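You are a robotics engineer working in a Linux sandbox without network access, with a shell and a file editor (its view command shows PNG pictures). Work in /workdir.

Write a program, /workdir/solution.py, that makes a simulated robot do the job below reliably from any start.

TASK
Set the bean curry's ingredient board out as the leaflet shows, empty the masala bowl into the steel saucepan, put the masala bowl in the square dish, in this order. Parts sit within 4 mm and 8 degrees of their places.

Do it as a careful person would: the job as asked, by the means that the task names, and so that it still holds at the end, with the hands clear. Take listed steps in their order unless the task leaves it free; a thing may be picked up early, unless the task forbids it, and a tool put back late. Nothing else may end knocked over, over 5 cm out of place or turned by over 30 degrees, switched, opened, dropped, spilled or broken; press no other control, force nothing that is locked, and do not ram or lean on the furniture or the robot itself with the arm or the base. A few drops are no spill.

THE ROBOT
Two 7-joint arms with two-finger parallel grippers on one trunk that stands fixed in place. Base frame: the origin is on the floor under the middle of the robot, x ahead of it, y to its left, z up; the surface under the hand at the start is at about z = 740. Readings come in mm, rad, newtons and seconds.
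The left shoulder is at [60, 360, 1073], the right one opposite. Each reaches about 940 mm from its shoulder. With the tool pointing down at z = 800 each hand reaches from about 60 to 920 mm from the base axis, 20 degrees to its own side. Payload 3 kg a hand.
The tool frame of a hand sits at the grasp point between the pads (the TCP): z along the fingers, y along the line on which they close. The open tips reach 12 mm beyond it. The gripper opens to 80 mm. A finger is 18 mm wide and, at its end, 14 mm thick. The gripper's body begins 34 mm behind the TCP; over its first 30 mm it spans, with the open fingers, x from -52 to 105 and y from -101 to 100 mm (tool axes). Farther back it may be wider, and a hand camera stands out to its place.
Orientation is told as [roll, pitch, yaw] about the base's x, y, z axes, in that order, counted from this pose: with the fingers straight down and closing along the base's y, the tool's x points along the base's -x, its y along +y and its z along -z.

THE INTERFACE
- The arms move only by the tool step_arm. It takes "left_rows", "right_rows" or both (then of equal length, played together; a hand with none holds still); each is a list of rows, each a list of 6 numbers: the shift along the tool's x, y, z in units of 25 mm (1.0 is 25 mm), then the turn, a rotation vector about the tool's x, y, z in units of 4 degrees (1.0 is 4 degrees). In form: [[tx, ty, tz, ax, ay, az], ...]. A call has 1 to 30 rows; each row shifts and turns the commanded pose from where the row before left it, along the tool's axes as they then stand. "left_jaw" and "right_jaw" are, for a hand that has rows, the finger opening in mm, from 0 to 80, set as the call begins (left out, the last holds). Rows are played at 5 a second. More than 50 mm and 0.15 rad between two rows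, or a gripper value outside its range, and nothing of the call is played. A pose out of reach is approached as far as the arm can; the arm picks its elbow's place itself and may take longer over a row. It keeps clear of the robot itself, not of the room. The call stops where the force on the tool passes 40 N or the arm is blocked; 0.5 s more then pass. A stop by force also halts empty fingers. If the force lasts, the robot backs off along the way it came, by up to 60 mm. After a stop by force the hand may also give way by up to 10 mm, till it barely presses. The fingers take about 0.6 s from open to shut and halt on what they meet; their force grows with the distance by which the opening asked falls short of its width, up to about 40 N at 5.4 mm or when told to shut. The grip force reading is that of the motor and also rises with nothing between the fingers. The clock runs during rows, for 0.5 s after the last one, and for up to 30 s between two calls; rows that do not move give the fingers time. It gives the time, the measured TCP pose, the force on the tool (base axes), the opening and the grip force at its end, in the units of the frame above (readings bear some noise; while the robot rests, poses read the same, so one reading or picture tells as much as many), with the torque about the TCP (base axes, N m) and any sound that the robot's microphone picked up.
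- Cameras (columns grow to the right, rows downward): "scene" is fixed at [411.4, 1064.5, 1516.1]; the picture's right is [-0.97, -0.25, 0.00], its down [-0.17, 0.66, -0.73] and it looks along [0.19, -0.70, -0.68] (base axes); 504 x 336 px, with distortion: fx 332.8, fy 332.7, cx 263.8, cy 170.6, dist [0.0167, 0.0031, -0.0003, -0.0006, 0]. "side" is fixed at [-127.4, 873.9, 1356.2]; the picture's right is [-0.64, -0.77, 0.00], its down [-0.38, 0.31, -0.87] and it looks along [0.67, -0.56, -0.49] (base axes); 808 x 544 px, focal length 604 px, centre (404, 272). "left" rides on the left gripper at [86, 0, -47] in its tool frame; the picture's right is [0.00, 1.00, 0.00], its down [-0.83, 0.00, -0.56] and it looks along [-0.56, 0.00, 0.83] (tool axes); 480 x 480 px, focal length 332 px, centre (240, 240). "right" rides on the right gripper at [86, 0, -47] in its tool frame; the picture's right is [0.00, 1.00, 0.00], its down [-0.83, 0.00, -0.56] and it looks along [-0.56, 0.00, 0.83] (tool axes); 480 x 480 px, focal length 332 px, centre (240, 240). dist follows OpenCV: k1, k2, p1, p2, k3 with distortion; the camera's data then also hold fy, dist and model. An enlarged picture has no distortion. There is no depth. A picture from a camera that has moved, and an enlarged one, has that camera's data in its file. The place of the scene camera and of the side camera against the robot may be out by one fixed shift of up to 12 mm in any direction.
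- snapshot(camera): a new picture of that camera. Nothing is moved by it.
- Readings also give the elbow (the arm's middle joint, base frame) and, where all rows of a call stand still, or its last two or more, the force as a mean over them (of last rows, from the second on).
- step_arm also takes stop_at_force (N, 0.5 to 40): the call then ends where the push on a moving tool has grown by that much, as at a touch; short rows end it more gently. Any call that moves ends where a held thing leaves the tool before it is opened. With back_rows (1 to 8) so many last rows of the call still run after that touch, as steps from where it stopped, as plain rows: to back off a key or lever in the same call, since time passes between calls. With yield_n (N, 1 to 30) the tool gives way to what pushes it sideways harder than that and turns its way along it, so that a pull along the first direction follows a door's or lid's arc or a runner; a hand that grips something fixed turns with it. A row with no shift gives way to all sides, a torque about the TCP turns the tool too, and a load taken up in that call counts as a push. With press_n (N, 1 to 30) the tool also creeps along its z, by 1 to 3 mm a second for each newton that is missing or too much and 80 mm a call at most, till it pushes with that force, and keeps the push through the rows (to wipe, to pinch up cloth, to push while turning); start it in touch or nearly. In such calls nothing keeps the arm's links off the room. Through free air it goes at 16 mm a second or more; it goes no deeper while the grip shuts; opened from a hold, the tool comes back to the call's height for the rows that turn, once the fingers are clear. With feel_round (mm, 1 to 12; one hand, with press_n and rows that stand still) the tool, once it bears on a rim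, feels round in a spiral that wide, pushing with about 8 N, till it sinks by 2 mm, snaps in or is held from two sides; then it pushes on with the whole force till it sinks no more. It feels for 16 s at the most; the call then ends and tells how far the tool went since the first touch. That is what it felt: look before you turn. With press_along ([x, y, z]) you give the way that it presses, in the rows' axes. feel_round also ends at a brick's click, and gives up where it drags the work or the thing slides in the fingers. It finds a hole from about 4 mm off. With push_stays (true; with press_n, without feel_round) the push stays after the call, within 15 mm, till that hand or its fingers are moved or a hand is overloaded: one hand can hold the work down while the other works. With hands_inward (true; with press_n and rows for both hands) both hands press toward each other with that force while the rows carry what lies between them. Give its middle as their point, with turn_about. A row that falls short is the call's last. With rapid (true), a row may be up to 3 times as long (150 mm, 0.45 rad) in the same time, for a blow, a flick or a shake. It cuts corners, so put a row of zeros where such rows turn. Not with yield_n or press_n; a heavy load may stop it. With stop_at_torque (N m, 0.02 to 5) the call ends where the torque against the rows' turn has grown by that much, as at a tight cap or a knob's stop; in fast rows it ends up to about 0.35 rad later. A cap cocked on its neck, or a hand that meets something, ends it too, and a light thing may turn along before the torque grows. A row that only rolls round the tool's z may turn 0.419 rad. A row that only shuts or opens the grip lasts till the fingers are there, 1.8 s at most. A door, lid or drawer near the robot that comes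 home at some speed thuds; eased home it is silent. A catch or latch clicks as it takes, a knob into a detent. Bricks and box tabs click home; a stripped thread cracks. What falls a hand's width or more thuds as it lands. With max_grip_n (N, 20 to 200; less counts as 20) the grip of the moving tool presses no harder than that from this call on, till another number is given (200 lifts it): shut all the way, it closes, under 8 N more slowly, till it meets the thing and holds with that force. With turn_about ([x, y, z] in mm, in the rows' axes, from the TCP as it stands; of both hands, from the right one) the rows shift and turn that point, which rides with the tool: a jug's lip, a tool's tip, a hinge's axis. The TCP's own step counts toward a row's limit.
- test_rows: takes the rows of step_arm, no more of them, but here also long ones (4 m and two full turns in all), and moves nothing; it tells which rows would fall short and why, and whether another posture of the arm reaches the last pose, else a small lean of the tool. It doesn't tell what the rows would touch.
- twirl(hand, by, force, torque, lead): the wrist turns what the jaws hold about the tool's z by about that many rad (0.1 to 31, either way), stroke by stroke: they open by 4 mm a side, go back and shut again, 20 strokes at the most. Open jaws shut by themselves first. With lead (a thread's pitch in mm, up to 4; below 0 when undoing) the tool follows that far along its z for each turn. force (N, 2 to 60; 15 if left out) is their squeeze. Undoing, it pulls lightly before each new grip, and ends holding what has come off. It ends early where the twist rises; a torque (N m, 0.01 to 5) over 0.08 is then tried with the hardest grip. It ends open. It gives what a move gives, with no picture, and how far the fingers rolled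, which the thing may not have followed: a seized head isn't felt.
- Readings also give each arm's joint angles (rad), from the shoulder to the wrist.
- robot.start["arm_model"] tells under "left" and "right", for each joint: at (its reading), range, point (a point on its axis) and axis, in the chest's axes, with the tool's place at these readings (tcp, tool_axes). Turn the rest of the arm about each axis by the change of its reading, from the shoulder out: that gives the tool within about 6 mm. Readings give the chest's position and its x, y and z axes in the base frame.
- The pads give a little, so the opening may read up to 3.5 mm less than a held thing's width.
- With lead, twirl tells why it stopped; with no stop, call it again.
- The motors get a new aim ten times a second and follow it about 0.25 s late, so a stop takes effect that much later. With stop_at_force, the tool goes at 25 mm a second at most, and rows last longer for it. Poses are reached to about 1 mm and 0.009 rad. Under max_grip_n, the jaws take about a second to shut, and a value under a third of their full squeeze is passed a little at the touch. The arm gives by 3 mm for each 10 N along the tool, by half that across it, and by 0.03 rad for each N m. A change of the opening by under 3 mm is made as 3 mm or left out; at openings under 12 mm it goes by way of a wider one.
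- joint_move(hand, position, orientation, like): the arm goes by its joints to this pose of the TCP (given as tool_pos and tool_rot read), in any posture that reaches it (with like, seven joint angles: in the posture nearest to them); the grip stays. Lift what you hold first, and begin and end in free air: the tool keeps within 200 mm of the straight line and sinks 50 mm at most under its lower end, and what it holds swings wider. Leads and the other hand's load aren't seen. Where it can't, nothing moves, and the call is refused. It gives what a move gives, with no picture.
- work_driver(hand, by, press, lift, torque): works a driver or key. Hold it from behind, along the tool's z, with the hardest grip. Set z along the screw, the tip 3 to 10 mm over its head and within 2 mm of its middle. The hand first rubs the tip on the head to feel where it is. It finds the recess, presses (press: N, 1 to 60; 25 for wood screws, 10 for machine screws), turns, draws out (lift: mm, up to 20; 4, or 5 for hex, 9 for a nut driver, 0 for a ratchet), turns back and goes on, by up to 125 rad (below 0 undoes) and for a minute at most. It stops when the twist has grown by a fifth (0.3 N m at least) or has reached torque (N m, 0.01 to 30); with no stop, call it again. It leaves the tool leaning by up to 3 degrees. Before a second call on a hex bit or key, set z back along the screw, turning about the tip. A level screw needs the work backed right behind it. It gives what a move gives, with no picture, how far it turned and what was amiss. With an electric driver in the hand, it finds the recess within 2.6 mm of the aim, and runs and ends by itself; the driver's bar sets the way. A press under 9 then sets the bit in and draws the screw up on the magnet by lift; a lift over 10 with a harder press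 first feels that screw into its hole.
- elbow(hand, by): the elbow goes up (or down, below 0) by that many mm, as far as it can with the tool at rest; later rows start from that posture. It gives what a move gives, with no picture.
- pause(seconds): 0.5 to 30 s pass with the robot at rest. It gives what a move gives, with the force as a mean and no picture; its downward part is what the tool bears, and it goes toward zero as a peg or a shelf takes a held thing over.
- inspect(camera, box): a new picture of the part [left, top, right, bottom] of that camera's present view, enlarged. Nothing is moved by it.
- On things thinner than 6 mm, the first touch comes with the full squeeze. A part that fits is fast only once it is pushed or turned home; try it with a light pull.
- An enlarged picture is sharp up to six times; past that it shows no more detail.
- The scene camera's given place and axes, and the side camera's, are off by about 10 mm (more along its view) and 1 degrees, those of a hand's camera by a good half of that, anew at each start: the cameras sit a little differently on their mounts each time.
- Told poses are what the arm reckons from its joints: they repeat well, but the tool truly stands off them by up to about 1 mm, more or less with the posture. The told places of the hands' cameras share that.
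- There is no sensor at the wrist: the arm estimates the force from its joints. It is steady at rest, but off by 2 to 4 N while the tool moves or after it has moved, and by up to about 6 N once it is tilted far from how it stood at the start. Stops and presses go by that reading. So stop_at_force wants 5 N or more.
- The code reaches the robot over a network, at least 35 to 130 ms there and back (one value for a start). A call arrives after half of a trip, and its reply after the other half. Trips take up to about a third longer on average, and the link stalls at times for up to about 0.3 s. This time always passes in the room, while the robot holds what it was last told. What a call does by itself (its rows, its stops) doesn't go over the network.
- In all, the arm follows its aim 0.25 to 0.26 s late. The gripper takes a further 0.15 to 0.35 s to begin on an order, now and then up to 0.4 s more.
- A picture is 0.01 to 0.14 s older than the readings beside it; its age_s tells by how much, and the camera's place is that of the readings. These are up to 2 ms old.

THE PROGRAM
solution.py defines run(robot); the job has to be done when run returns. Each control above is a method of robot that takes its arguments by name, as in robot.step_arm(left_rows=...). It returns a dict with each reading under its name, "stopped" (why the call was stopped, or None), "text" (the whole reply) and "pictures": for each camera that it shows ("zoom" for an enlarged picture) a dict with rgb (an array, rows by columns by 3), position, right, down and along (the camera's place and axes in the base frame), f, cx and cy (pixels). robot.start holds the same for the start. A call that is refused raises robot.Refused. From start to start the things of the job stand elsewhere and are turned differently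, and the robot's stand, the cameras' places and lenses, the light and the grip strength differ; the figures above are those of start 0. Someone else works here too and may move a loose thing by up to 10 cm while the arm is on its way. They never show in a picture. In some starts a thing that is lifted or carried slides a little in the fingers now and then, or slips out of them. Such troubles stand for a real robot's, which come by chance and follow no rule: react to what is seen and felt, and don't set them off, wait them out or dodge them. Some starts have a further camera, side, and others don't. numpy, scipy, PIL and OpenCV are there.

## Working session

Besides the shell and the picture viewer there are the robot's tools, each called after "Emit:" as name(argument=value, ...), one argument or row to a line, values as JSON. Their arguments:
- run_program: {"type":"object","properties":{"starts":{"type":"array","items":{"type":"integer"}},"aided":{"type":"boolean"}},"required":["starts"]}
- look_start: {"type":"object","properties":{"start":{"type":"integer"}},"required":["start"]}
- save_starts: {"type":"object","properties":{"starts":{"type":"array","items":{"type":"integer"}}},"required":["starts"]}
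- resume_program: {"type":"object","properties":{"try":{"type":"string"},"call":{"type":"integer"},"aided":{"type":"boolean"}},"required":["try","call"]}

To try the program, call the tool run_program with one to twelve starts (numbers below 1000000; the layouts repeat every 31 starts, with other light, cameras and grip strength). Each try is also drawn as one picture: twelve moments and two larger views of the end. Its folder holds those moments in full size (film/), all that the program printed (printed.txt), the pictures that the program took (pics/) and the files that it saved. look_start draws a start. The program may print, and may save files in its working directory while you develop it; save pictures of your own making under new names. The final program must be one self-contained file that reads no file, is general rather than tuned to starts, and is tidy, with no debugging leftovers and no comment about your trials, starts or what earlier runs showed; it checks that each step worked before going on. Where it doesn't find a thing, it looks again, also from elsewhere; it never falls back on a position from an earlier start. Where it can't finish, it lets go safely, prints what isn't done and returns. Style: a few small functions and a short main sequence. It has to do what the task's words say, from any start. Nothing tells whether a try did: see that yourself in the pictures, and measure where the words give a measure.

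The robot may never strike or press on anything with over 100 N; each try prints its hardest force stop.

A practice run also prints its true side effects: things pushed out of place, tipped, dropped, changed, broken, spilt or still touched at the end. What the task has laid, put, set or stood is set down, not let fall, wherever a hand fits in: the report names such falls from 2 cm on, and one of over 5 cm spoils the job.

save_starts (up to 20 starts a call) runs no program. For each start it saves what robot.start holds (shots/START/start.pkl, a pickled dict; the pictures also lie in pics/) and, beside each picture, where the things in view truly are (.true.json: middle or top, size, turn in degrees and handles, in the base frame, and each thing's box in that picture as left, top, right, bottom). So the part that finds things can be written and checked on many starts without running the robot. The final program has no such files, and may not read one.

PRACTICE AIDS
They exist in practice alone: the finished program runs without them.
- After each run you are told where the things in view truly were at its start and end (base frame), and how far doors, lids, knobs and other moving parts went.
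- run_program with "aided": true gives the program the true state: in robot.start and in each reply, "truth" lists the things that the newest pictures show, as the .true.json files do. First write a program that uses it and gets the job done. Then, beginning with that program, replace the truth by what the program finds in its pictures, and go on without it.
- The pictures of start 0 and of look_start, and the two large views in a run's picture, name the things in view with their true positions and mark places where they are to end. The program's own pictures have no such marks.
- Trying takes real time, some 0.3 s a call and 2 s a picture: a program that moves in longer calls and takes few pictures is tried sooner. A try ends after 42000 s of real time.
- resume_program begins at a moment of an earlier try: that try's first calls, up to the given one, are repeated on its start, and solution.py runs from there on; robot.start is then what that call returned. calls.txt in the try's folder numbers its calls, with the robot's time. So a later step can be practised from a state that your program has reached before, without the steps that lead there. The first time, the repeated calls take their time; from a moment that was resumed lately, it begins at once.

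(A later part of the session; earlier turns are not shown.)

```bash
cd /workdir && ls && cat build.sh && cat p1_head.py p2_models.py
```

```text
__pycache__
build.sh
data
dev.py
exp1.py
exp2.py
exp3.py
f_edge.py
fix5_left.npy
leaflets.pkl
lib0.py
lib1.py
m_board.py
m_col.py
m_leaf.py
m_prof.py
mkdata.py
p1_head.py
p2_models.py
p3_vision.py
p4_plan.py
p5_arm.py
p6_task.py
p9_dev.py
pics
plan0.py
runs
shots
solution.py
start0
t_cal.py
t_edge.py
t_find.py
t_fine.py
t_hover.py
t_more.py
t_plan.py
t_plan2.py
t_sight.py
util.py
v
vis0.py
vis1.py
#!/bin/bash
# build.sh [dev] [extra file]
cd /workdir; cat p1_head.py p2_models.py p3_vision.py p4_plan.py p5_arm.py p6_task.py > solution.py
if [ "$1" = dev ]; then cat p9_dev.py $2 >> solution.py; fi
python3 -m py_compile solution.py && wc -l solution.py
"""Set out the curry's ingredient board, empty the masala into the pan, put its bowl in the dish.

Units are mm and degrees in the base frame. A pose is [x, y, z, yaw, lean]: a turn about the
vertical, then a tilt about the turned y axis. A thing's pose is that of the middle of its foot.
"""
import cv2
import numpy as np
from scipy.optimize import least_squares
from scipy.spatial.transform import Rotation

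RNG = np.random.default_rng(0)
TABLE = 740.0


class Trouble(Exception):
    """A step did not work."""


class BoardMoved(Trouble):
    """The board has to be found again."""


# ---------------------------------------------------------------- geometry

def axes(poses):
    """Rotation matrices of one or many poses."""
    return Rotation.from_euler('ZY', np.asarray(poses, float)[..., 3:5], degrees=True).as_matrix()


def placed(points, poses):
    """Points (n, 3) of a thing's own frame, in the base frame at each of the poses."""
    poses = np.asarray(poses, float)
    return np.asarray(points, float) @ np.swapaxes(axes(poses), -1, -2) + poses[..., None, :3]


def shifted(pose, x=0.0, y=0.0, z=0.0):
    """The pose, moved along its own axes."""
    return np.r_[placed([[x, y, z]], pose)[0], pose[3:]]


def raised(poses, by):
    return np.asarray(poses, float) + [0, 0, by, 0, 0]


def wrapped(angle):
    return (angle + 180) % 360 - 180


def grid(*ranges):
    return np.stack(np.meshgrid(*ranges, indexing='ij'), -1).reshape(-1, len(ranges)).astype(float)


def ring(radius, z, count=8, x=0, y=0, start=0):
    a = np.radians(start) + np.linspace(0, 2 * np.pi, count, endpoint=False)
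    return np.c_[x + radius * np.cos(a), y + radius * np.sin(a), np.full(count, float(z))]


def disc(radius, z, x=0):
    return np.vstack([ring(radius, z, 7, x), ring(radius / 2, z, 3, x)])


def wall(radius, low, high):
    return np.vstack([ring(radius, low), ring(radius, high, start=22)])


def frame(a, b, z):
    return np.vstack([grid(np.linspace(-a, a, 5) * .85, [-b, b], [z]),
                      grid([-a, a], np.linspace(-b, b, 4) * .85, [z])])


def sheet(across, up):
    """Points on the face of the leaning leaflet."""
    return grid(across, up) @ [[1, 0, 0], [0, .574, .819]]


def hoop(radius, z, count=36, x=0, y=0):
    """Short strokes (n, 2, 3) round a circle."""
    return np.stack([ring(radius, z, count, x, y), ring(radius, z, count, x, y, .5)], 1)


def strokes(corners, step=6):
    """Short strokes (n, 2, 3) along a chain of lines."""
    out = []
    for a, b in zip(np.array(corners[:-1], float), np.array(corners[1:], float)):
        length = np.linalg.norm(b - a)
        middles = np.linspace(a, b, 2 * max(1, int(length / step)) + 1)[1::2]
        out += [(p, p + .2 * (b - a) / length) for p in middles]
    return np.array(out)


def oblong(a, b, corner, z, step):
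    """Strokes along the straight sides of a rectangle with round corners, clockwise."""
    u, v = a - corner, b - corner
    sides = [(-u, b, u, b), (a, v, a, -v), (u, -b, -u, -b), (-a, -v, -a, v)]
    return np.vstack([strokes([(x0, y0, z), (x1, y1, z)], step) for x0, y0, x1, y1 in sides])


# ---------------------------------------------------------------- the things

# The leaflet's order, and each place on the board.
PLACES = {'pepper': (-47, 84), 'oil': (-129, 84), 'jug': (119, 84), 'salt': (31, 84),
          'butter beans': (-43, -4), 'chickpeas': (-129, -4), 'chilli': (129, -4),
          'baked beans': (43, -4), 'spoon': (0, -86)}
POTS = ('butter beans', 'chickpeas', 'baked beans')
POINTING = ('jug', 'spoon')                         # their turn on the board matters
TALL = ('pepper', 'oil', 'salt')                    # can be stood up again if they fall over
BOARD_TOP, POCKET_FLOOR, DISH_FLOOR = 18, 11, 4
POCKET_RADIUS = {'pepper': 21.5, 'oil': 21, 'jug': 26, 'salt': 20.5, 'chilli': 25.4,
                 **dict.fromkeys(POTS, 26.4)}

# Height of the grasp over the foot, and the width there.
GRIP = {'pepper': (86, 39), 'oil': (100, 21), 'jug': (58, 54), 'salt': (47, 37), 'chilli': (24, 55),
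        'bowl': (25, 57), 'spoon': (14.5, 13), **dict.fromkeys(POTS, (37, 56))}

# Room that a thing takes up, as upright cylinders (x, radius, height).
SOLID = {'pepper': [(0, 20.5, 103), (0, 6, 111)], 'oil': [(0, 20, 76), (0, 15, 86), (0, 11, 114)],
         'jug': [(0, 28, 75), (34, 6, 68), (42, 6, 68), (-27, 6, 75)], 'salt': [(0, 19.5, 72)],
         'chilli': [(0, 28, 30)], 'bowl': [(0, 29, 35)], 'dish': [(0, 60, 12)],
         'spoon': [(x, 7, 14) for x in range(-113, 70, 14)] + [(85, 21, 14), (99, 21, 14)],
         'pan': [(0, 84, 112)] + [(x, 15, 125) for x in range(90, 215, 20)],
         **dict.fromkeys(POTS, [(0, 29, 50)])}

# Outlines of round things, as cones (radius and height below, radius and height above, rim shows).
CONES = {'pepper': [(19.8, 0, 19.5, 26, 0), (16, 46, 19, 70, 0), (19, 82, 18.7, 94, 1), (4, 105, 3.5, 110, 1)],
         'oil': [(20, 2, 19.8, 30, 0), (18, 34, 18, 62, 1), (10, 99.5, 9.9, 113.5, 1)],
         'jug': [(25, 1.5, 27.7, 74, 1), (21.8, 4, 24, 57, 1)],
         'salt': [(19.5, 2, 19.2, 36, 0), (15.3, 43, 15.5, 44, 0), (15.8, 50.5, 14, 69, 1)],
         'chilli': [(23.8, 1, 27.5, 29.5, 1), (24.6, 29, 24.6, 29, 1)],
         'bowl': [(23, 1, 29, 35, 1), (21, 7, 21, 7, 1)],
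         'pan': [(77, 90, 77, 90, 1)],
         **dict.fromkeys(POTS, [(24.7, 1, 28.9, 49, 1), (25.8, 49, 25.8, 49, 1)])}
SLOT = [(-122.5, -94.2), (57, -94.2), (57, -109), (122.5, -109), (122.5, -63), (57, -63), (57, -77.8),
        (-122.5, -77.8), (-122.5, -94.2)]
EDGES = {'board': np.vstack([hoop(r, BOARD_TOP, 36, *PLACES[n]) for n, r in POCKET_RADIUS.items()]
                            + [strokes([(*p, BOARD_TOP) for p in SLOT]), oblong(180, 122, 15, BOARD_TOP, 9)]),
         'spoon': np.vstack([strokes([(63, 5.6, 7), (-40, 6.8, 7), (-120.7, 6.8, 7), (-120.7, -6.8, 7),
                                      (-40, -6.8, 7), (63, -5.6, 7)], 8),
                             hoop(21, 11.5) * [1.37, 1, 1] + [91.2, 0, 0]]),
         'dish': np.vstack([oblong(49.5, 49.5, 22, 11, 5), oblong(46, 46, 22, 11.5, 5)])}
JUG_HANDLE = strokes([(29, 3.4, 66), (45, 3.4, 64), (46.5, 0, 62), (45, -3.4, 64), (29, -3.4, 66)], 1.5)

# Colours are log(red / green), log(blue / green) and log(brightness), less those of the table.
# A patch is seen from above ('top'), from the side that it faces ('wall'), or lacks the colour ('not').
GREEN, WOOD, WHITE, STEEL = (0, 0, -.1), (.41, -.24, .15), (.18, .1, .2), (.17, .12, -.6)


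def pot_patches(outside, beans):
    return [(wall(27, 15, 40), outside, 'wall'), (disc(16, 42), beans, 'top'), (ring(40, 50), beans, 'not')]


PATCHES = {
    'pepper': [(wall(19, 12, 55), (.25, -.06, -1.06), 'wall'), (ring(14, 97), (.33, .02, -.85), 'top'),
               (ring(34, 90), (.25, -.02, -1), 'not')],
    'oil': [(wall(18, 15, 42), (.25, -.47, -.34), 'wall'), (disc(13, 62), (.32, -.65, -.05), 'top'),
            (disc(6, 114), (.41, -.16, .06), 'top'), (ring(30, 62), (.35, -.6, -.15), 'not')],
    'jug': [(wall(22, 15, 45), (.42, -.02, -.46), 'wall'), (disc(18, 58), (.78, -.12, -.25), 'top'),
            (ring(38, 58), (.6, -.1, -.3), 'not')],
    'salt': [(wall(18, 12, 36), (.18, .06, -.09), 'wall'), (disc(10, 70), (.19, .17, .3), 'top'),
             (ring(32, 60), WHITE, 'not')],
    'butter beans': pot_patches((-.08, .27, -.58), (.34, -.19, .14)),
    'chickpeas': pot_patches((.27, -.42, -.37), (.46, -.69, -.09)),
    'baked beans': pot_patches((.12, .07, -.09), (.57, -.23, -.09)),
    'chilli': [(wall(26, 8, 22), (-.04, -.04, -.45), 'wall'), (disc(15, 22), (.62, -.12, -.75), 'top'),
               (ring(25.5, 30, 12), (.14, .08, -.05), 'top'), (ring(40, 30), (.5, -.1, -.6), 'not')],
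    'spoon': [(disc(14, 8, 92), WOOD, 'top'), (grid(range(-110, 60, 20), [0], [10]), WOOD, 'top'),
              (np.vstack([grid(range(-110, 60, 40), [-16, 16], [7]), grid([-130, 130], [0], [7]),
                          grid([92], [-29, 29], [7])]), WOOD, 'not')],
    'bowl': [(disc(15, 10), (.63, -.32, -.73), 'top'), (ring(30, 10, 12), (.03, .02, -.12), 'top')],
    'dish': [(disc(34, 4), (.19, .16, .43), 'top'), (ring(70, 0, 12), GREEN, 'top')],
    'pan': [(disc(35, 16), (.22, -.14, .3), 'top'), (ring(72, 90, 12), STEEL, 'top'),
            (ring(100, 100, 12), STEEL, 'not'), (grid(range(120, 200, 12), [0], [100]), (.15, .12, -1.1), 'top')],
    'board': [(frame(170, 114, 18), WOOD, 'top'), (frame(192, 134, 18), WOOD, 'not')],
    'leaflet': [(sheet(np.linspace(-200, 200, 11), [5, 22]), WHITE, 'top'),
                (sheet([-203, 203], range(20, 200, 30)), WHITE, 'top'),
                (grid(np.linspace(-200, 200, 11), [-12], [0]), GREEN, 'top'),
                (sheet([-225, 225], [5, 30, 60]), GREEN, 'top')],
}

# For long things: the patches of a round part that is sought first, and its place along the thing.
MARKS = {'spoon': ([(disc(14, 8), WOOD, 'top'), (ring(32, 7), WOOD, 'not')], 92), 'pan': (PATCHES['pan'][:3], 0)}
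LEEWAY = {'spoon': (10, 3), 'dish': (14, 45), 'pan': (22, 0)}      # shift and turn that colours leave open
LEAST_SHARPNESS = {'bowl': .4, 'jug': .55, 'pan': .5}


def place_of(name, board):
    return shifted(board, *PLACES[name], POCKET_FLOOR)


def body(name, margin=0):
    """Points on a thing's hull, in its own frame."""
    return np.vstack([ring(r + margin, z, x=x) for x, r, top in SOLID[name] for z in (0, top)])


def over_board(poses, board):
    return (abs((poses[..., :3] - board[:3]) @ axes(board))[..., :2] < [180, 122]).all(-1)


def resting(name, poses, world):
    """The poses at the height of what lies under them."""
    poses = np.array(poses, float)
    floor = BOARD_TOP * over_board(poses, world['board'])
    if name in PLACES:
        off = np.linalg.norm((poses - place_of(name, world['board']))[..., :2], axis=-1)
        floor = np.where(off < 8, POCKET_FLOOR, floor)
    if name == 'bowl' and 'dish' in world:
        floor = np.where(np.linalg.norm((poses - world['dish'])[..., :2], axis=-1) < 25, DISH_FLOOR, floor)
    poses[..., 2] = TABLE + floor + SOLID[name][0][1] * (poses[..., 4] > 45)
    return poses
```

```bash
cd /workdir && cat p3_vision.py
```

```text
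# ---------------------------------------------------------------- seeing

CAMERA = np.array([-86.0, 0, 47])                                        # in the frame of the hand's pose
CAMERA_AXES = np.array([[0, .827, .563], [1, 0, 0], [0, .563, -.827]])   # right, down, along as columns


def sample(image, pixels):
    flat = pixels.reshape(-1, 2).astype(np.float32)
    padded = np.resize(flat, (len(flat) // 1024 + 1, 1024, 2))
    out = cv2.remap(image, padded, None, cv2.INTER_LINEAR, borderValue=0)
    return out.reshape(-1, image.shape[2])[:len(flat)].reshape(*pixels.shape[:-1], -1)


class View:
    """A hand camera's picture: its colours against the table's, its slopes and its place."""

    def __init__(self, picture, opening, mount, green=None):
        self.focal, self.centre = picture['f'], np.array([picture['cx'], picture['cy']]) - .5
        self.told = np.array(picture['position'], float), Rotation.from_matrix(
            np.c_[picture['right'], picture['down'], picture['along']])
        self.remount(mount)
        log = np.log(cv2.GaussianBlur(picture['rgb'].astype(np.float32), (0, 0), 1.0) + 12)
        self.slopes = [cv2.Sobel(log, -1, *way) / 8 for way in ((1, 0), (0, 1))]
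        tint = log @ np.float32([[1, 0, 1 / 3], [-1, -1, 1 / 3], [0, 1, 1 / 3]])
        table = tint[(tint[..., 0] < -.06) & (tint[..., 1] < -.1)]
        self.green = np.median(table, 0) if len(table) > 5000 or green is None else green
        self.free = np.ones((*log.shape[:2], 1), np.float32)
        self.tint = tint - self.green
        for side in (-1, 1):
            finger = [(x, side * (opening / 2 + y), z) for x in (-11, 11)
                      for y, z in ((-1, -13), (15, -13), (-1, 8), (28, 24), (5, 34))]
            self.hide((finger - CAMERA) @ CAMERA_AXES @ self.axes.T + self.position)

    def remount(self, mount):
        """Correct the told place by a shift and a turn in the camera's own frame."""
        position, turn = self.told
        self.position = position + turn.apply(mount[:3])
        self.axes = (turn * Rotation.from_rotvec(mount[3:], degrees=True)).as_matrix()
        return self

    def project(self, points):
        rays = (points - self.position) @ self.axes
        return rays[..., :2] / np.maximum(rays[..., 2:], 1) * self.focal + self.centre

    def trace(self, edges, poses):
        """Pixels of the strokes at these poses, and their normals in the picture."""
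        ends = self.project(placed(edges.reshape(-1, 3), poses))
        along = ends[..., 1::2, :] - ends[..., ::2, :]
        along /= np.linalg.norm(along, axis=-1, keepdims=True) + 1e-9
        return ends[..., ::2, :], along[..., ::-1] * [-1, 1]

    def hide(self, points):
        """Leave out the part of the picture that this hull covers."""
        if ((points - self.position) @ self.axes[:, 2]).min() > 10:
            cv2.fillConvexPoly(self.free, cv2.convexHull(np.int32(self.project(points))), 0)

    def shows(self, pixels):
        return sample(self.free, pixels)[..., 0] > .99


def likeness(patches, views, poses):
    """How well the colours agree with a thing at each pose, from 0 to about 1."""
    shares, stray = [], 0
    for points, colour, kind in patches:
        spots, hits, count = placed(points, poses), 0, 0
        for view in views:
            pixels = view.project(spots)
            seen = view.shows(pixels)
            if kind == 'wall':
                ray, out = view.position - spots, spots - placed(points * [0, 0, 1], poses)
                seen &= (ray * out).sum(-1) > .3 * np.linalg.norm(ray, axis=-1) * np.linalg.norm(out, axis=-1)
            miss = (((sample(view.tint, pixels) - np.float32(colour)) / np.float32([.13, .18, .42])) ** 2).sum(-1)
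            hits, count = hits + (seen / (1 + miss ** 2)).sum(1), count + seen.sum(1)
        share = (hits + .5 * (kind == 'wall')) / (count + 1)
        if kind == 'not':
            stray = stray + share
        else:
            shares.append(share + .03)
    return np.prod(shares, 0) ** (1 / len(shares)) * (1 - stray)


def outline(name, pose, view):
    """The strokes of a thing that this view can see, in the thing's frame."""
    eye = (view.position - pose[:3]) @ axes(pose)
    away, parts = np.hypot(*eye[:2]) + 1e-6, [EDGES[name]] if name in EDGES else []
    for r0, z0, r1, z1, rim in CONES.get(name, []):
        if rim:
            parts.append(hoop(r1, z1))
        if z1 > z0:
            graze, foot = (r0 + (r1 - r0) / (z1 - z0) * (eye[2] - z0)) / away, hoop(r0, z0)
            parts.append(foot[foot[:, 0, :2] @ eye[:2] > graze * r0 * away])
            for side in (-1, 1) if abs(graze) < .95 else ():
                a = np.arctan2(eye[1], eye[0]) + side * np.arccos(graze)
                parts.append(strokes([(r * np.cos(a), r * np.sin(a), z) for r, z in ((r0, z0), (r1, z1))], 4))
    edges = np.vstack(parts)
    return edges[view.shows(view.trace(edges, pose)[0])] if len(edges) else edges


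def sharpness(edges, view, poses):
    """How clearly the picture has edges along these strokes, at each pose."""
    if not len(edges):
        return np.zeros(len(poses))
    pixels, normal = view.trace(edges, poses)
    gx, gy = (sample(slope, pixels) for slope in view.slopes)
    nx, ny = normal[..., :1], normal[..., 1:]
    across, along = (np.linalg.norm(g, axis=-1) for g in (gx * nx + gy * ny, gx * ny - gy * nx))
    return np.log1p(np.maximum(across - 1.5 * along, 0) / .04).mean(1)


def search(score, poses, spread, keep=40, rounds=6):
    """The best pose and its score, by breeding the best of the given ones."""
    for i in range(rounds):
        best = poses[np.argsort(-score(poses))[:max(4, keep >> i)]]
        young = np.repeat(best, 30, 0)
        poses = np.vstack([best, young + RNG.normal(size=young.shape) * spread * .6 ** i])
    scores = score(poses)
    return poses[scores.argmax()], scores.max()


def refine(name, view, pose):
    """Fit the thing's outline near the pose; also gives how sharp it is."""
    reach, swing = (10, 12) if pose[4] else LEEWAY.get(name, (7, 0))
    edges, steps = outline(name, pose, view), np.arange(-reach, reach + .1, 1.25)
    poses = pose + grid(steps, steps, [0], np.unique(np.linspace(-swing, swing, 11)), [0])
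    return search(lambda p: sharpness(edges, view, p), poses, np.array([.8, .8, 0, swing / 9, 0]), 12, 5)


def find_large(name, views):
    """The board (give or take half a turn) or the leaflet, by its colours."""
    if name == 'board':
        poses = grid(range(400, 850, 22), range(-300, 450, 22), [TABLE], range(-180, 0, 15), [0])
    else:
        poses = grid(range(650, 1150, 14), range(-300, 600, 25), [TABLE], range(-114, -60, 8), [0])
    return search(lambda p: likeness(PATCHES[name], views, p), poses, np.array([10, 13, 0, 6, 0]))


def find(name, views, world, within=None, lying=False):
    """The pose that best fits a thing's colours, and its score: on the whole table, or near its last place."""
    poses, patches = grid(range(280, 1020, 9), range(-700, 850, 9), [0], [0], [0]), PATCHES[name]
    mark, offset = ([(disc(12, 36), patches[0][1], 'top')], 28) if lying else MARKS.get(name, (None, 0))
    if within:
        poses = poses[np.linalg.norm((poses - world[name])[:, :2], axis=1) < within + offset]
    poses = resting(name, poses, world)
    if mark:
        poses = poses[np.argsort(-likeness(mark, views, poses))[:60]]
        poses = (poses[:, None] + grid([0], [0], [0], range(0, 360, 4), [0])).reshape(-1, 5)
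        poses[:, :3] = placed([[-offset, 0, 0]], poses)[:, 0]
        poses = resting(name, poses + [0, 0, 0, 0, 90 * lying], world)
    return search(lambda p: likeness(patches, views, p), poses, np.array([4, 4, 0, 3 * bool(mark), 0]))


def sight(name, view, world):
    """The thing's exact pose at or near the place where it was last seen, or None."""
    guesses = [world[name]] + [find(name, [view], world, within)[0] for within in (25, 130)]
    if name in TALL:
        guesses.append(find(name, [view], world, 130, lying=True)[0])
    colours, fits = [patch for patch in PATCHES[name] if patch[2] != 'not'], []
    for guess in guesses:
        pose, sharp = refine(name, view, resting(name, guess, world))
        colour = likeness(colours, [view], pose[None])[0]
        if sharp > LEAST_SHARPNESS.get(name, .75) and colour > .2:
            fits.append((sharp * min(colour, .4), pose))
    return max(fits, key=lambda fit: fit[0])[1] if fits else None


def jug_turn(view, pose):
    """The jug's pose with its handle's direction, and by how much that beats any other direction."""
    poses = np.r_[pose[:3], 0, 0] + grid([0], [0], [0], np.arange(0, 360, .5), [0])
    scores = sharpness(JUG_HANDLE, view, poses) * view.shows(view.project(placed([[38, 0, 66]], poses)))[:, 0]
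    best = scores.argmax()
    return poses[best], scores[best] - scores[abs(wrapped(poses[:, 3] - poses[best, 3])) > 20].max()


def fit_board(views, pose, windows=(7, 4, 2.5, 2), calibrate=False):
    """Fit the board's edges, and on request the camera's mount. Also gives the share of edges met."""
    state, edges = np.r_[pose, np.zeros(6)], EDGES['board']
    free = [0, 1, 3] + [*range(5, 11)] * calibrate

    def traces():
        return [(v.remount(state[5:]) if calibrate else v).trace(edges, state[:5]) for v in views]

    def misses(values):
        state[free] = values
        return np.concatenate([((now - mark) * normal).sum(1)[clear]
                               for (now, _), (mark, normal, clear) in zip(traces(), marks)])

    for window in windows:
        marks, shown, steps = [], 0, np.arange(-window, window + .1, .25)
        for view, (pixels, normal) in zip(views, traces()):
            across = pixels[:, None] + steps[:, None] * normal[:, None]
            rise = sum(sample(view.slopes[i], across)[..., 0] * normal[:, i, None] for i in (0, 1))
            peak, seen = rise.argmax(1), view.shows(across).all(1)
            clear = seen & (rise.max(1) > .015) & (peak > 0) & (peak < len(steps) - 1)
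            marks.append((pixels + steps[peak, None] * normal, normal, clear))
            shown += seen.sum()
        if sum(mark[2].sum() for mark in marks) < 25:
            return pose, state[5:], 0.0
        fit = least_squares(misses, state[free], loss='cauchy', f_scale=window / 8, x_scale='jac', max_nfev=15)
        state[free] = fit.x
    return state[:5], state[5:], (abs(fit.fun) < 1.2).sum() / shown
```

```bash
cd /workdir && cat p4_plan.py p5_arm.py
```

```text
# ---------------------------------------------------------------- planning

SHOULDER = {'left': np.array([60.0, 360, 1073]), 'right': np.array([60.0, -360, 1073])}
WRIST_MIDDLE = {'left': -45, 'right': 45}            # middle of the wrist's turn, against the arm's heading
LEANS = (0, -10, 10, -20, 20, -28, 28, -36, 36, -45, 45)
POURING_LEANS = (-36, -28)                           # the hand leans back, so it need not turn far to pour
FINGER_POINTS = 36


def hand_points(opening):
    """Points on the hand's hull in the frame of its pose (z up the hand), the fingers first."""
    fingers = [(x, side * (opening / 2 + y), z) for side in (-1, 1) for x in (-9, 0, 9)
               for y, z in ((0, -12), (14, -12), (0, 6), (14, 6), (20, 15), (26, 24))]
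    palm = [(x, y, z) for y in np.linspace(-102, 102, 17)
            for x, z in ((0, 34), (-19, 34), (19, 34), (-25, 62), (25, 62), (-30, 100), (30, 100))]
    mounts = [(x, y, z) for y in (-14, 0, 14)
              for x, z in ((52, 45), (35, 45), (52, 83), (-94, 50), (-108, 72), (-72, 62), (-50, 80))]
    return np.vstack([fingers, palm, mounts, ring(48, 110, 12), ring(55, 160, 12), ring(70, 210, 12)])


def gap(points, world):
    """Distance of points (..., 3) from the nearest thing; room above a thing counts extra."""
    least = np.full(points.shape[:-1], 1e3)
    for name, pose in world.items():
        x, y, z = np.moveaxis((points - pose[:3]) @ axes(pose), -1, 0)
        if name == 'board':
            parts = [(abs(x) - 180, abs(y) - 122, 3 * (z - BOARD_TOP))]
        elif name == 'leaflet':
            parts = [(abs(x) - 215, z - 268, .57 * z - .82 * y - 4)]
        else:
            parts = [(np.hypot(x - at, y) - radius, 2 * (z - top), -z) for at, radius, top in SOLID[name]]
        for a, b, c in parts:
            least = np.minimum(least, np.maximum(np.maximum(a, b), c))
    return least


def without(world, name):
    return {other: pose for other, pose in world.items() if other != name}


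def unwound(hand, poses):
    """The poses, with the yaw counted as the wrist can take it."""
    poses = np.array(poses, float)
    out = poses[..., :2] - SHOULDER[hand][:2]
    middle = np.degrees(np.arctan2(out[..., 1], out[..., 0])) + WRIST_MIDDLE[hand]
    poses[..., 3] = middle + wrapped(poses[..., 3] - middle)
    return poses


def stretch(hand, poses):
    """Distance from shoulder to wrist, and how far the wrist is turned from its middle."""
    x, y, z = np.moveaxis(axes(poses), -1, 0)
    arm = poses[:, :3] + 207 * z - SHOULDER[hand]
    out = arm - z * (arm * z).sum(1, keepdims=True)
    out /= np.linalg.norm(out, axis=1, keepdims=True)
    roll = np.degrees(np.arctan2(-(out * y).sum(1), (out * x).sum(1)))
    return np.linalg.norm(arm - 88 * out, axis=1), abs(wrapped(roll - WRIST_MIDDLE[hand]))


def strain(hand, poses):
    """A cost for awkward poses; infinite for those out of reach."""
    span, roll = stretch(hand, poses)
    cost = np.maximum(span - 640, 0) / 8 + np.maximum(320 - span, 0) / 10 + np.maximum(roll - 110, 0) / 8
    return np.where((span > 710) | (span < 255) | (roll > 150), np.inf, cost)


def within_reach(hand, poses):
    """The poses, drawn toward the shoulder or away from it as far as the arm needs."""
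    poses = np.array(poses, float)
    for _ in range(3):
        span, out = stretch(hand, poses)[0], poses[:, :2] - SHOULDER[hand][:2]
        poses[:, :2] += out * ((np.clip(span, 260, 705) - span) / np.linalg.norm(out, axis=1))[:, None]
    return poses


def line(start, end, step=30, turn=7):
    """Poses from start (left out) to end, at most a step and a turn apart."""
    change = np.asarray(end) - start
    count = int(np.ceil(max(1, np.linalg.norm(change[:3]) / step, np.linalg.norm(change[3:]) / turn)))
    return np.linspace(start, end, count + 1)[1:]


def route(hand, start, end, hull, world):
    """Up, across at the lowest height that clears everything, and down."""
    for z in np.arange(max(start[2], end[2]), 1250, 10):
        over = [raised(pose, z - pose[2]) for pose in (start, end)]
        across = within_reach(hand, np.vstack([over[0], line(*over, 20, 6)]))
        points = placed(hull, across)
        if gap(points, world).min() > 24 and points[..., 2].min() > TABLE + 20:
            break
    corners = np.vstack([start, across, end])
    return np.vstack([line(a, b) for a, b in zip(corners, corners[1:])])


def look_pose(hand, target, world, distance, yaw, lean, yaw_weight=1 / 60):
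    """A free pose with the camera on the target, near this yaw and lean; and its cost."""
    poses = grid([0], [0], [0], range(0, 360, 15), (34, 25, 15, 5, -5, -15))
    poses[:, :3] = target - placed([CAMERA + distance * CAMERA_AXES[:, 2]], poses)[:, 0]
    poses = unwound(hand, poses)
    cost = strain(hand, poses) + abs(poses[:, 4] - lean) / 6 + abs(poses[:, 3] - yaw) * yaw_weight
    cost[gap(placed(hand_points(80), poses), world).min(1) < 20] = np.inf
    return poses[cost.argmin()], cost.min()


def holding(pose, holds):
    """The hand's poses for a thing at this pose; a hold is the hand's pose in the thing's frame."""
    holds = np.asarray(holds, float)
    lean = holds[..., 4:] + pose[4] * np.cos(np.radians(holds[..., 3:4]))
    return np.concatenate([pose[:3] + holds[..., :3] @ axes(pose).T, pose[3] + holds[..., 3:4], lean], -1)


def hold_of(pose, hand_pose):
    turn = hand_pose[3] - pose[3]
    return np.r_[(hand_pose[:3] - pose[:3]) @ axes(pose), turn, hand_pose[4] - pose[4] * np.cos(np.radians(turn))]


def all_holds(name, leans):
    """Ways to hold a thing, as an array (leans, ways, 5); the finger tips stay above its foot."""
    spots = (range(-90, 51, 10), (0, 180)) if name == 'spoon' else ([0], range(0, 360, 10))
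    holds = np.array([grid(spots[0], [0], [GRIP[name][0]], spots[1], [lean]) for lean in leans])
    lean = np.radians(abs(holds[..., 4]))
    holds[..., 2] = np.maximum(holds[..., 2], 12 * np.cos(lean) + 9 * np.sin(lean) + 2.5)
    return holds


def grasp_level(name, pose, world):
    """The fingers don't fit into the spoon's slot: there it is held as if it lay on the board."""
    sunk = name == 'spoon' and over_board(pose, world['board'])
    return raised(pose, TABLE + BOARD_TOP - pose[2]) if sunk else pose


def hold_costs(name, pose, holds, world, spare):
    """For each hand, the cost of each hold on the thing at this pose, with that much room at each finger."""
    poses = holding(grasp_level(name, pose, world), holds).reshape(-1, 5)
    points = placed(hand_points(GRIP[name][1] + 2 * spare), poses)
    room = np.minimum(gap(points, without(world, name)).min(1), points[:, FINGER_POINTS:, 2].min(1) - TABLE - 3)
    own = gap(placed(hand_points(GRIP[name][1] + 16), poses), {name: pose}).min(1)
    cost = np.maximum(16 - room, 0) ** 2 / 8 + abs(poses[:, 4]) / 8
    cost[(room < 4) | (own < 4) | (abs(poses[:, 4]) > 50)] = np.inf
    if name == 'spoon':
        cost += abs(holds[..., 0].ravel() - 20) / 15
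    if pose[4]:
        cost[holds[..., 3].ravel() % 180 > 0] = np.inf
    return {hand: (cost + np.maximum(strain(hand, poses), strain(hand, raised(poses, 130)))).reshape(holds.shape[:2])
            for hand in SHOULDER}


def plan_move(name, start, goal, world, hand_cost, leans=LEANS):
    """The cheapest (cost, hand, hold, spin) from start to goal; a round thing may arrive spun."""
    holds, plans = all_holds(name, leans), []
    picks, puts = hold_costs(name, start, holds, world, 8), hold_costs(name, goal, holds, world, 4.5)
    for hand in SHOULDER:
        for ways, pick, put in zip(holds, picks[hand], puts[hand]):
            i, j = 2 * [(pick + put).argmin()] if name in POINTING else (pick.argmin(), put.argmin())
            plans.append((pick[i] + put[j] + hand_cost[hand], hand, ways[i], ways[j, 3] - ways[i, 3]))
    return min(plans, key=lambda plan: plan[0])


def free_spots(name, views, world):
    """Upright poses on bare table with room all round, the nearest first."""
    turns = world['board'][3] + np.arange(0, 360, 90) if name in POINTING else [world[name][3]]
    poses = grid(range(360, 880, 40), range(-500, 700, 40), [TABLE], turns, [0])
    margin = body(name, 22)
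    bare = likeness([(margin * [1, 1, 0], GREEN, 'top')], views, poses) > .7
    poses = poses[bare & (gap(placed(margin, poses), without(world, name)).min(1) > 10)]
    return poses[np.argsort(np.linalg.norm((poses - world[name])[:, :2], axis=1))]


def plan_detour(name, goal, views, world, hand_cost, leans=LEANS):
    """A free spot from which the thing can go on to its goal, and the plan that takes it there."""
    options = []
    for spot in free_spots(name, views, world)[:80]:
        first = plan_move(name, world[name], spot, world, hand_cost)
        if first[0] < np.inf:
            total = first[0] + plan_move(name, spot, goal, world, hand_cost, leans)[0]
            options += [(total, spot, first)] * bool(total < np.inf)
        if len(options) == 6:
            break
    if not options:
        raise Trouble(f'no way to bring the {name} to its place')
    return min(options, key=lambda option: option[0])[1:]


def plan_pour(hand, lean, hull, world):
    """The hand's poses over the pan, from a bowl tilted too little to pour to one well past level."""
    options = []
    for turn in range(95, 160, 10):
        for height in range(170, 215, 10):
            out = world['pan'][:2] - SHOULDER[hand][:2]
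            yaw = np.degrees(np.arctan2(out[1], out[0])) + turn * np.sign(WRIST_MIDDLE[hand])
            start = shifted(np.r_[world['pan'][:3], yaw, 0], -15, 0, height) + [0, 0, 0, 0, lean + 45]
            sweep = np.vstack([start, line(start, start + [0, 0, 0, 0, 95], turn=3)])
            room, span = gap(placed(hull, sweep), world).min(), stretch(hand, sweep)[0].max()
            cost = abs(turn - 125) / 10 + height / 10 + max(30 - room, 0) / 3 + max(span - 680, 0) / 5
            options.append((cost + 100 * (room < 12) + 100 * (span > 712), sweep))
    return min(options, key=lambda option: option[0])[1]


# ---------------------------------------------------------------- moving

PARK = {'left': np.array([400.0, 500, 1150, 0, 0]), 'right': np.array([400.0, -480, 1150, 0, 0])}
TOOL = np.array([-1, 1, -1])                         # the tool's axes against those of the hand's pose


class Arm:
    """One arm, moved by poses, with its camera."""

    def __init__(self, robot, hand):
        self.robot, self.hand, self.reply = robot, hand, robot.start
        self.mount, self.green, self.yaw = np.zeros(6), None, None

    def read(self, key):
        return self.reply[f'{self.hand}_{key}']

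    def turn(self):
        return Rotation.from_euler('xyz', self.read('tool_rot')).as_matrix()

    def pose(self):
        turn = self.turn()
        yaw = np.degrees(np.arctan2(-turn[0, 1], turn[1, 1]))
        pose = unwound(self.hand, [*self.read('tool_pos'), yaw, np.degrees(np.arctan2(-turn[2, 0], turn[2, 2]))])
        if self.yaw is not None:
            pose[3] = self.yaw + wrapped(yaw - self.yaw)
        return pose

    def play(self, rows, jaw=None, **options):
        if jaw is not None:
            options[f'{self.hand}_jaw'] = float(np.clip(jaw, 0, 80))
        self.reply = self.robot.step_arm(**{f'{self.hand}_rows': np.asarray(rows).tolist()}, **options)
        return self.reply['stopped']

    def follow(self, poses, jaw=None, **options):
        """Go through the poses; gives the reason if that was stopped."""
        places = np.vstack([self.read('tool_pos'), poses[:, :3]])
        turns = np.concatenate([self.turn()[None], axes(poses)]) * TOOL
        rows = np.c_[np.einsum('nij,ni->nj', turns[:-1], np.diff(places, axis=0)) / 25,
                     Rotation.from_matrix(np.swapaxes(turns[:-1], 1, 2) @ turns[1:]).as_rotvec(degrees=True) / 4]
        for i in range(0, len(rows), 30):
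            stopped = self.play(rows[i:i + 30], jaw, **options)
            left = np.linalg.norm((poses - self.pose())[i:i + 30, :3], axis=1)
            self.yaw = poses[i + left.argmin() if stopped else i + len(left) - 1, 3]
            if stopped or left[-1] > 8:
                return stopped or 'out of reach'

    def move(self, poses, jaw=None, **options):
        stopped = self.follow(poses, jaw, **options)
        if stopped:
            raise Trouble(f'the {self.hand} arm did not get there ({stopped})')

    def rise(self, by, step=20):
        pose = self.pose()
        return self.follow(within_reach(self.hand, line(pose, raised(pose, by), step))
                           if by > 100 else line(pose, raised(pose, by), step))

    def set_jaw(self, opening):
        if self.play(np.zeros((4, 6)), opening):
            self.play(np.zeros((4, 6)), opening)

    def press_down(self, **options):
        self.play(np.zeros((8, 6)), press_n=6, press_along=(-self.turn()[2] * TOOL).tolist(), **options)

    def rest(self, seconds=.5):
        self.reply = self.robot.pause(seconds=seconds)

    def look(self):
        self.rest()
        picture = self.robot.snapshot(camera=self.hand)['pictures'][self.hand]
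        view = View(picture, self.read('opening'), self.mount, self.green)
        self.green = view.green
        return view

    def zoom(self, view, point, radius):
        """An enlarged picture of what lies round this point of the present view."""
        middle, half = view.project(point), view.focal * radius / np.linalg.norm(point - view.position)
        box = np.clip(np.r_[middle - half, middle + half], 0, len(view.free))
        picture = self.robot.inspect(camera=self.hand, box=box.tolist())['pictures']['zoom']
        return View(picture, self.read('opening'), self.mount, self.green)
```

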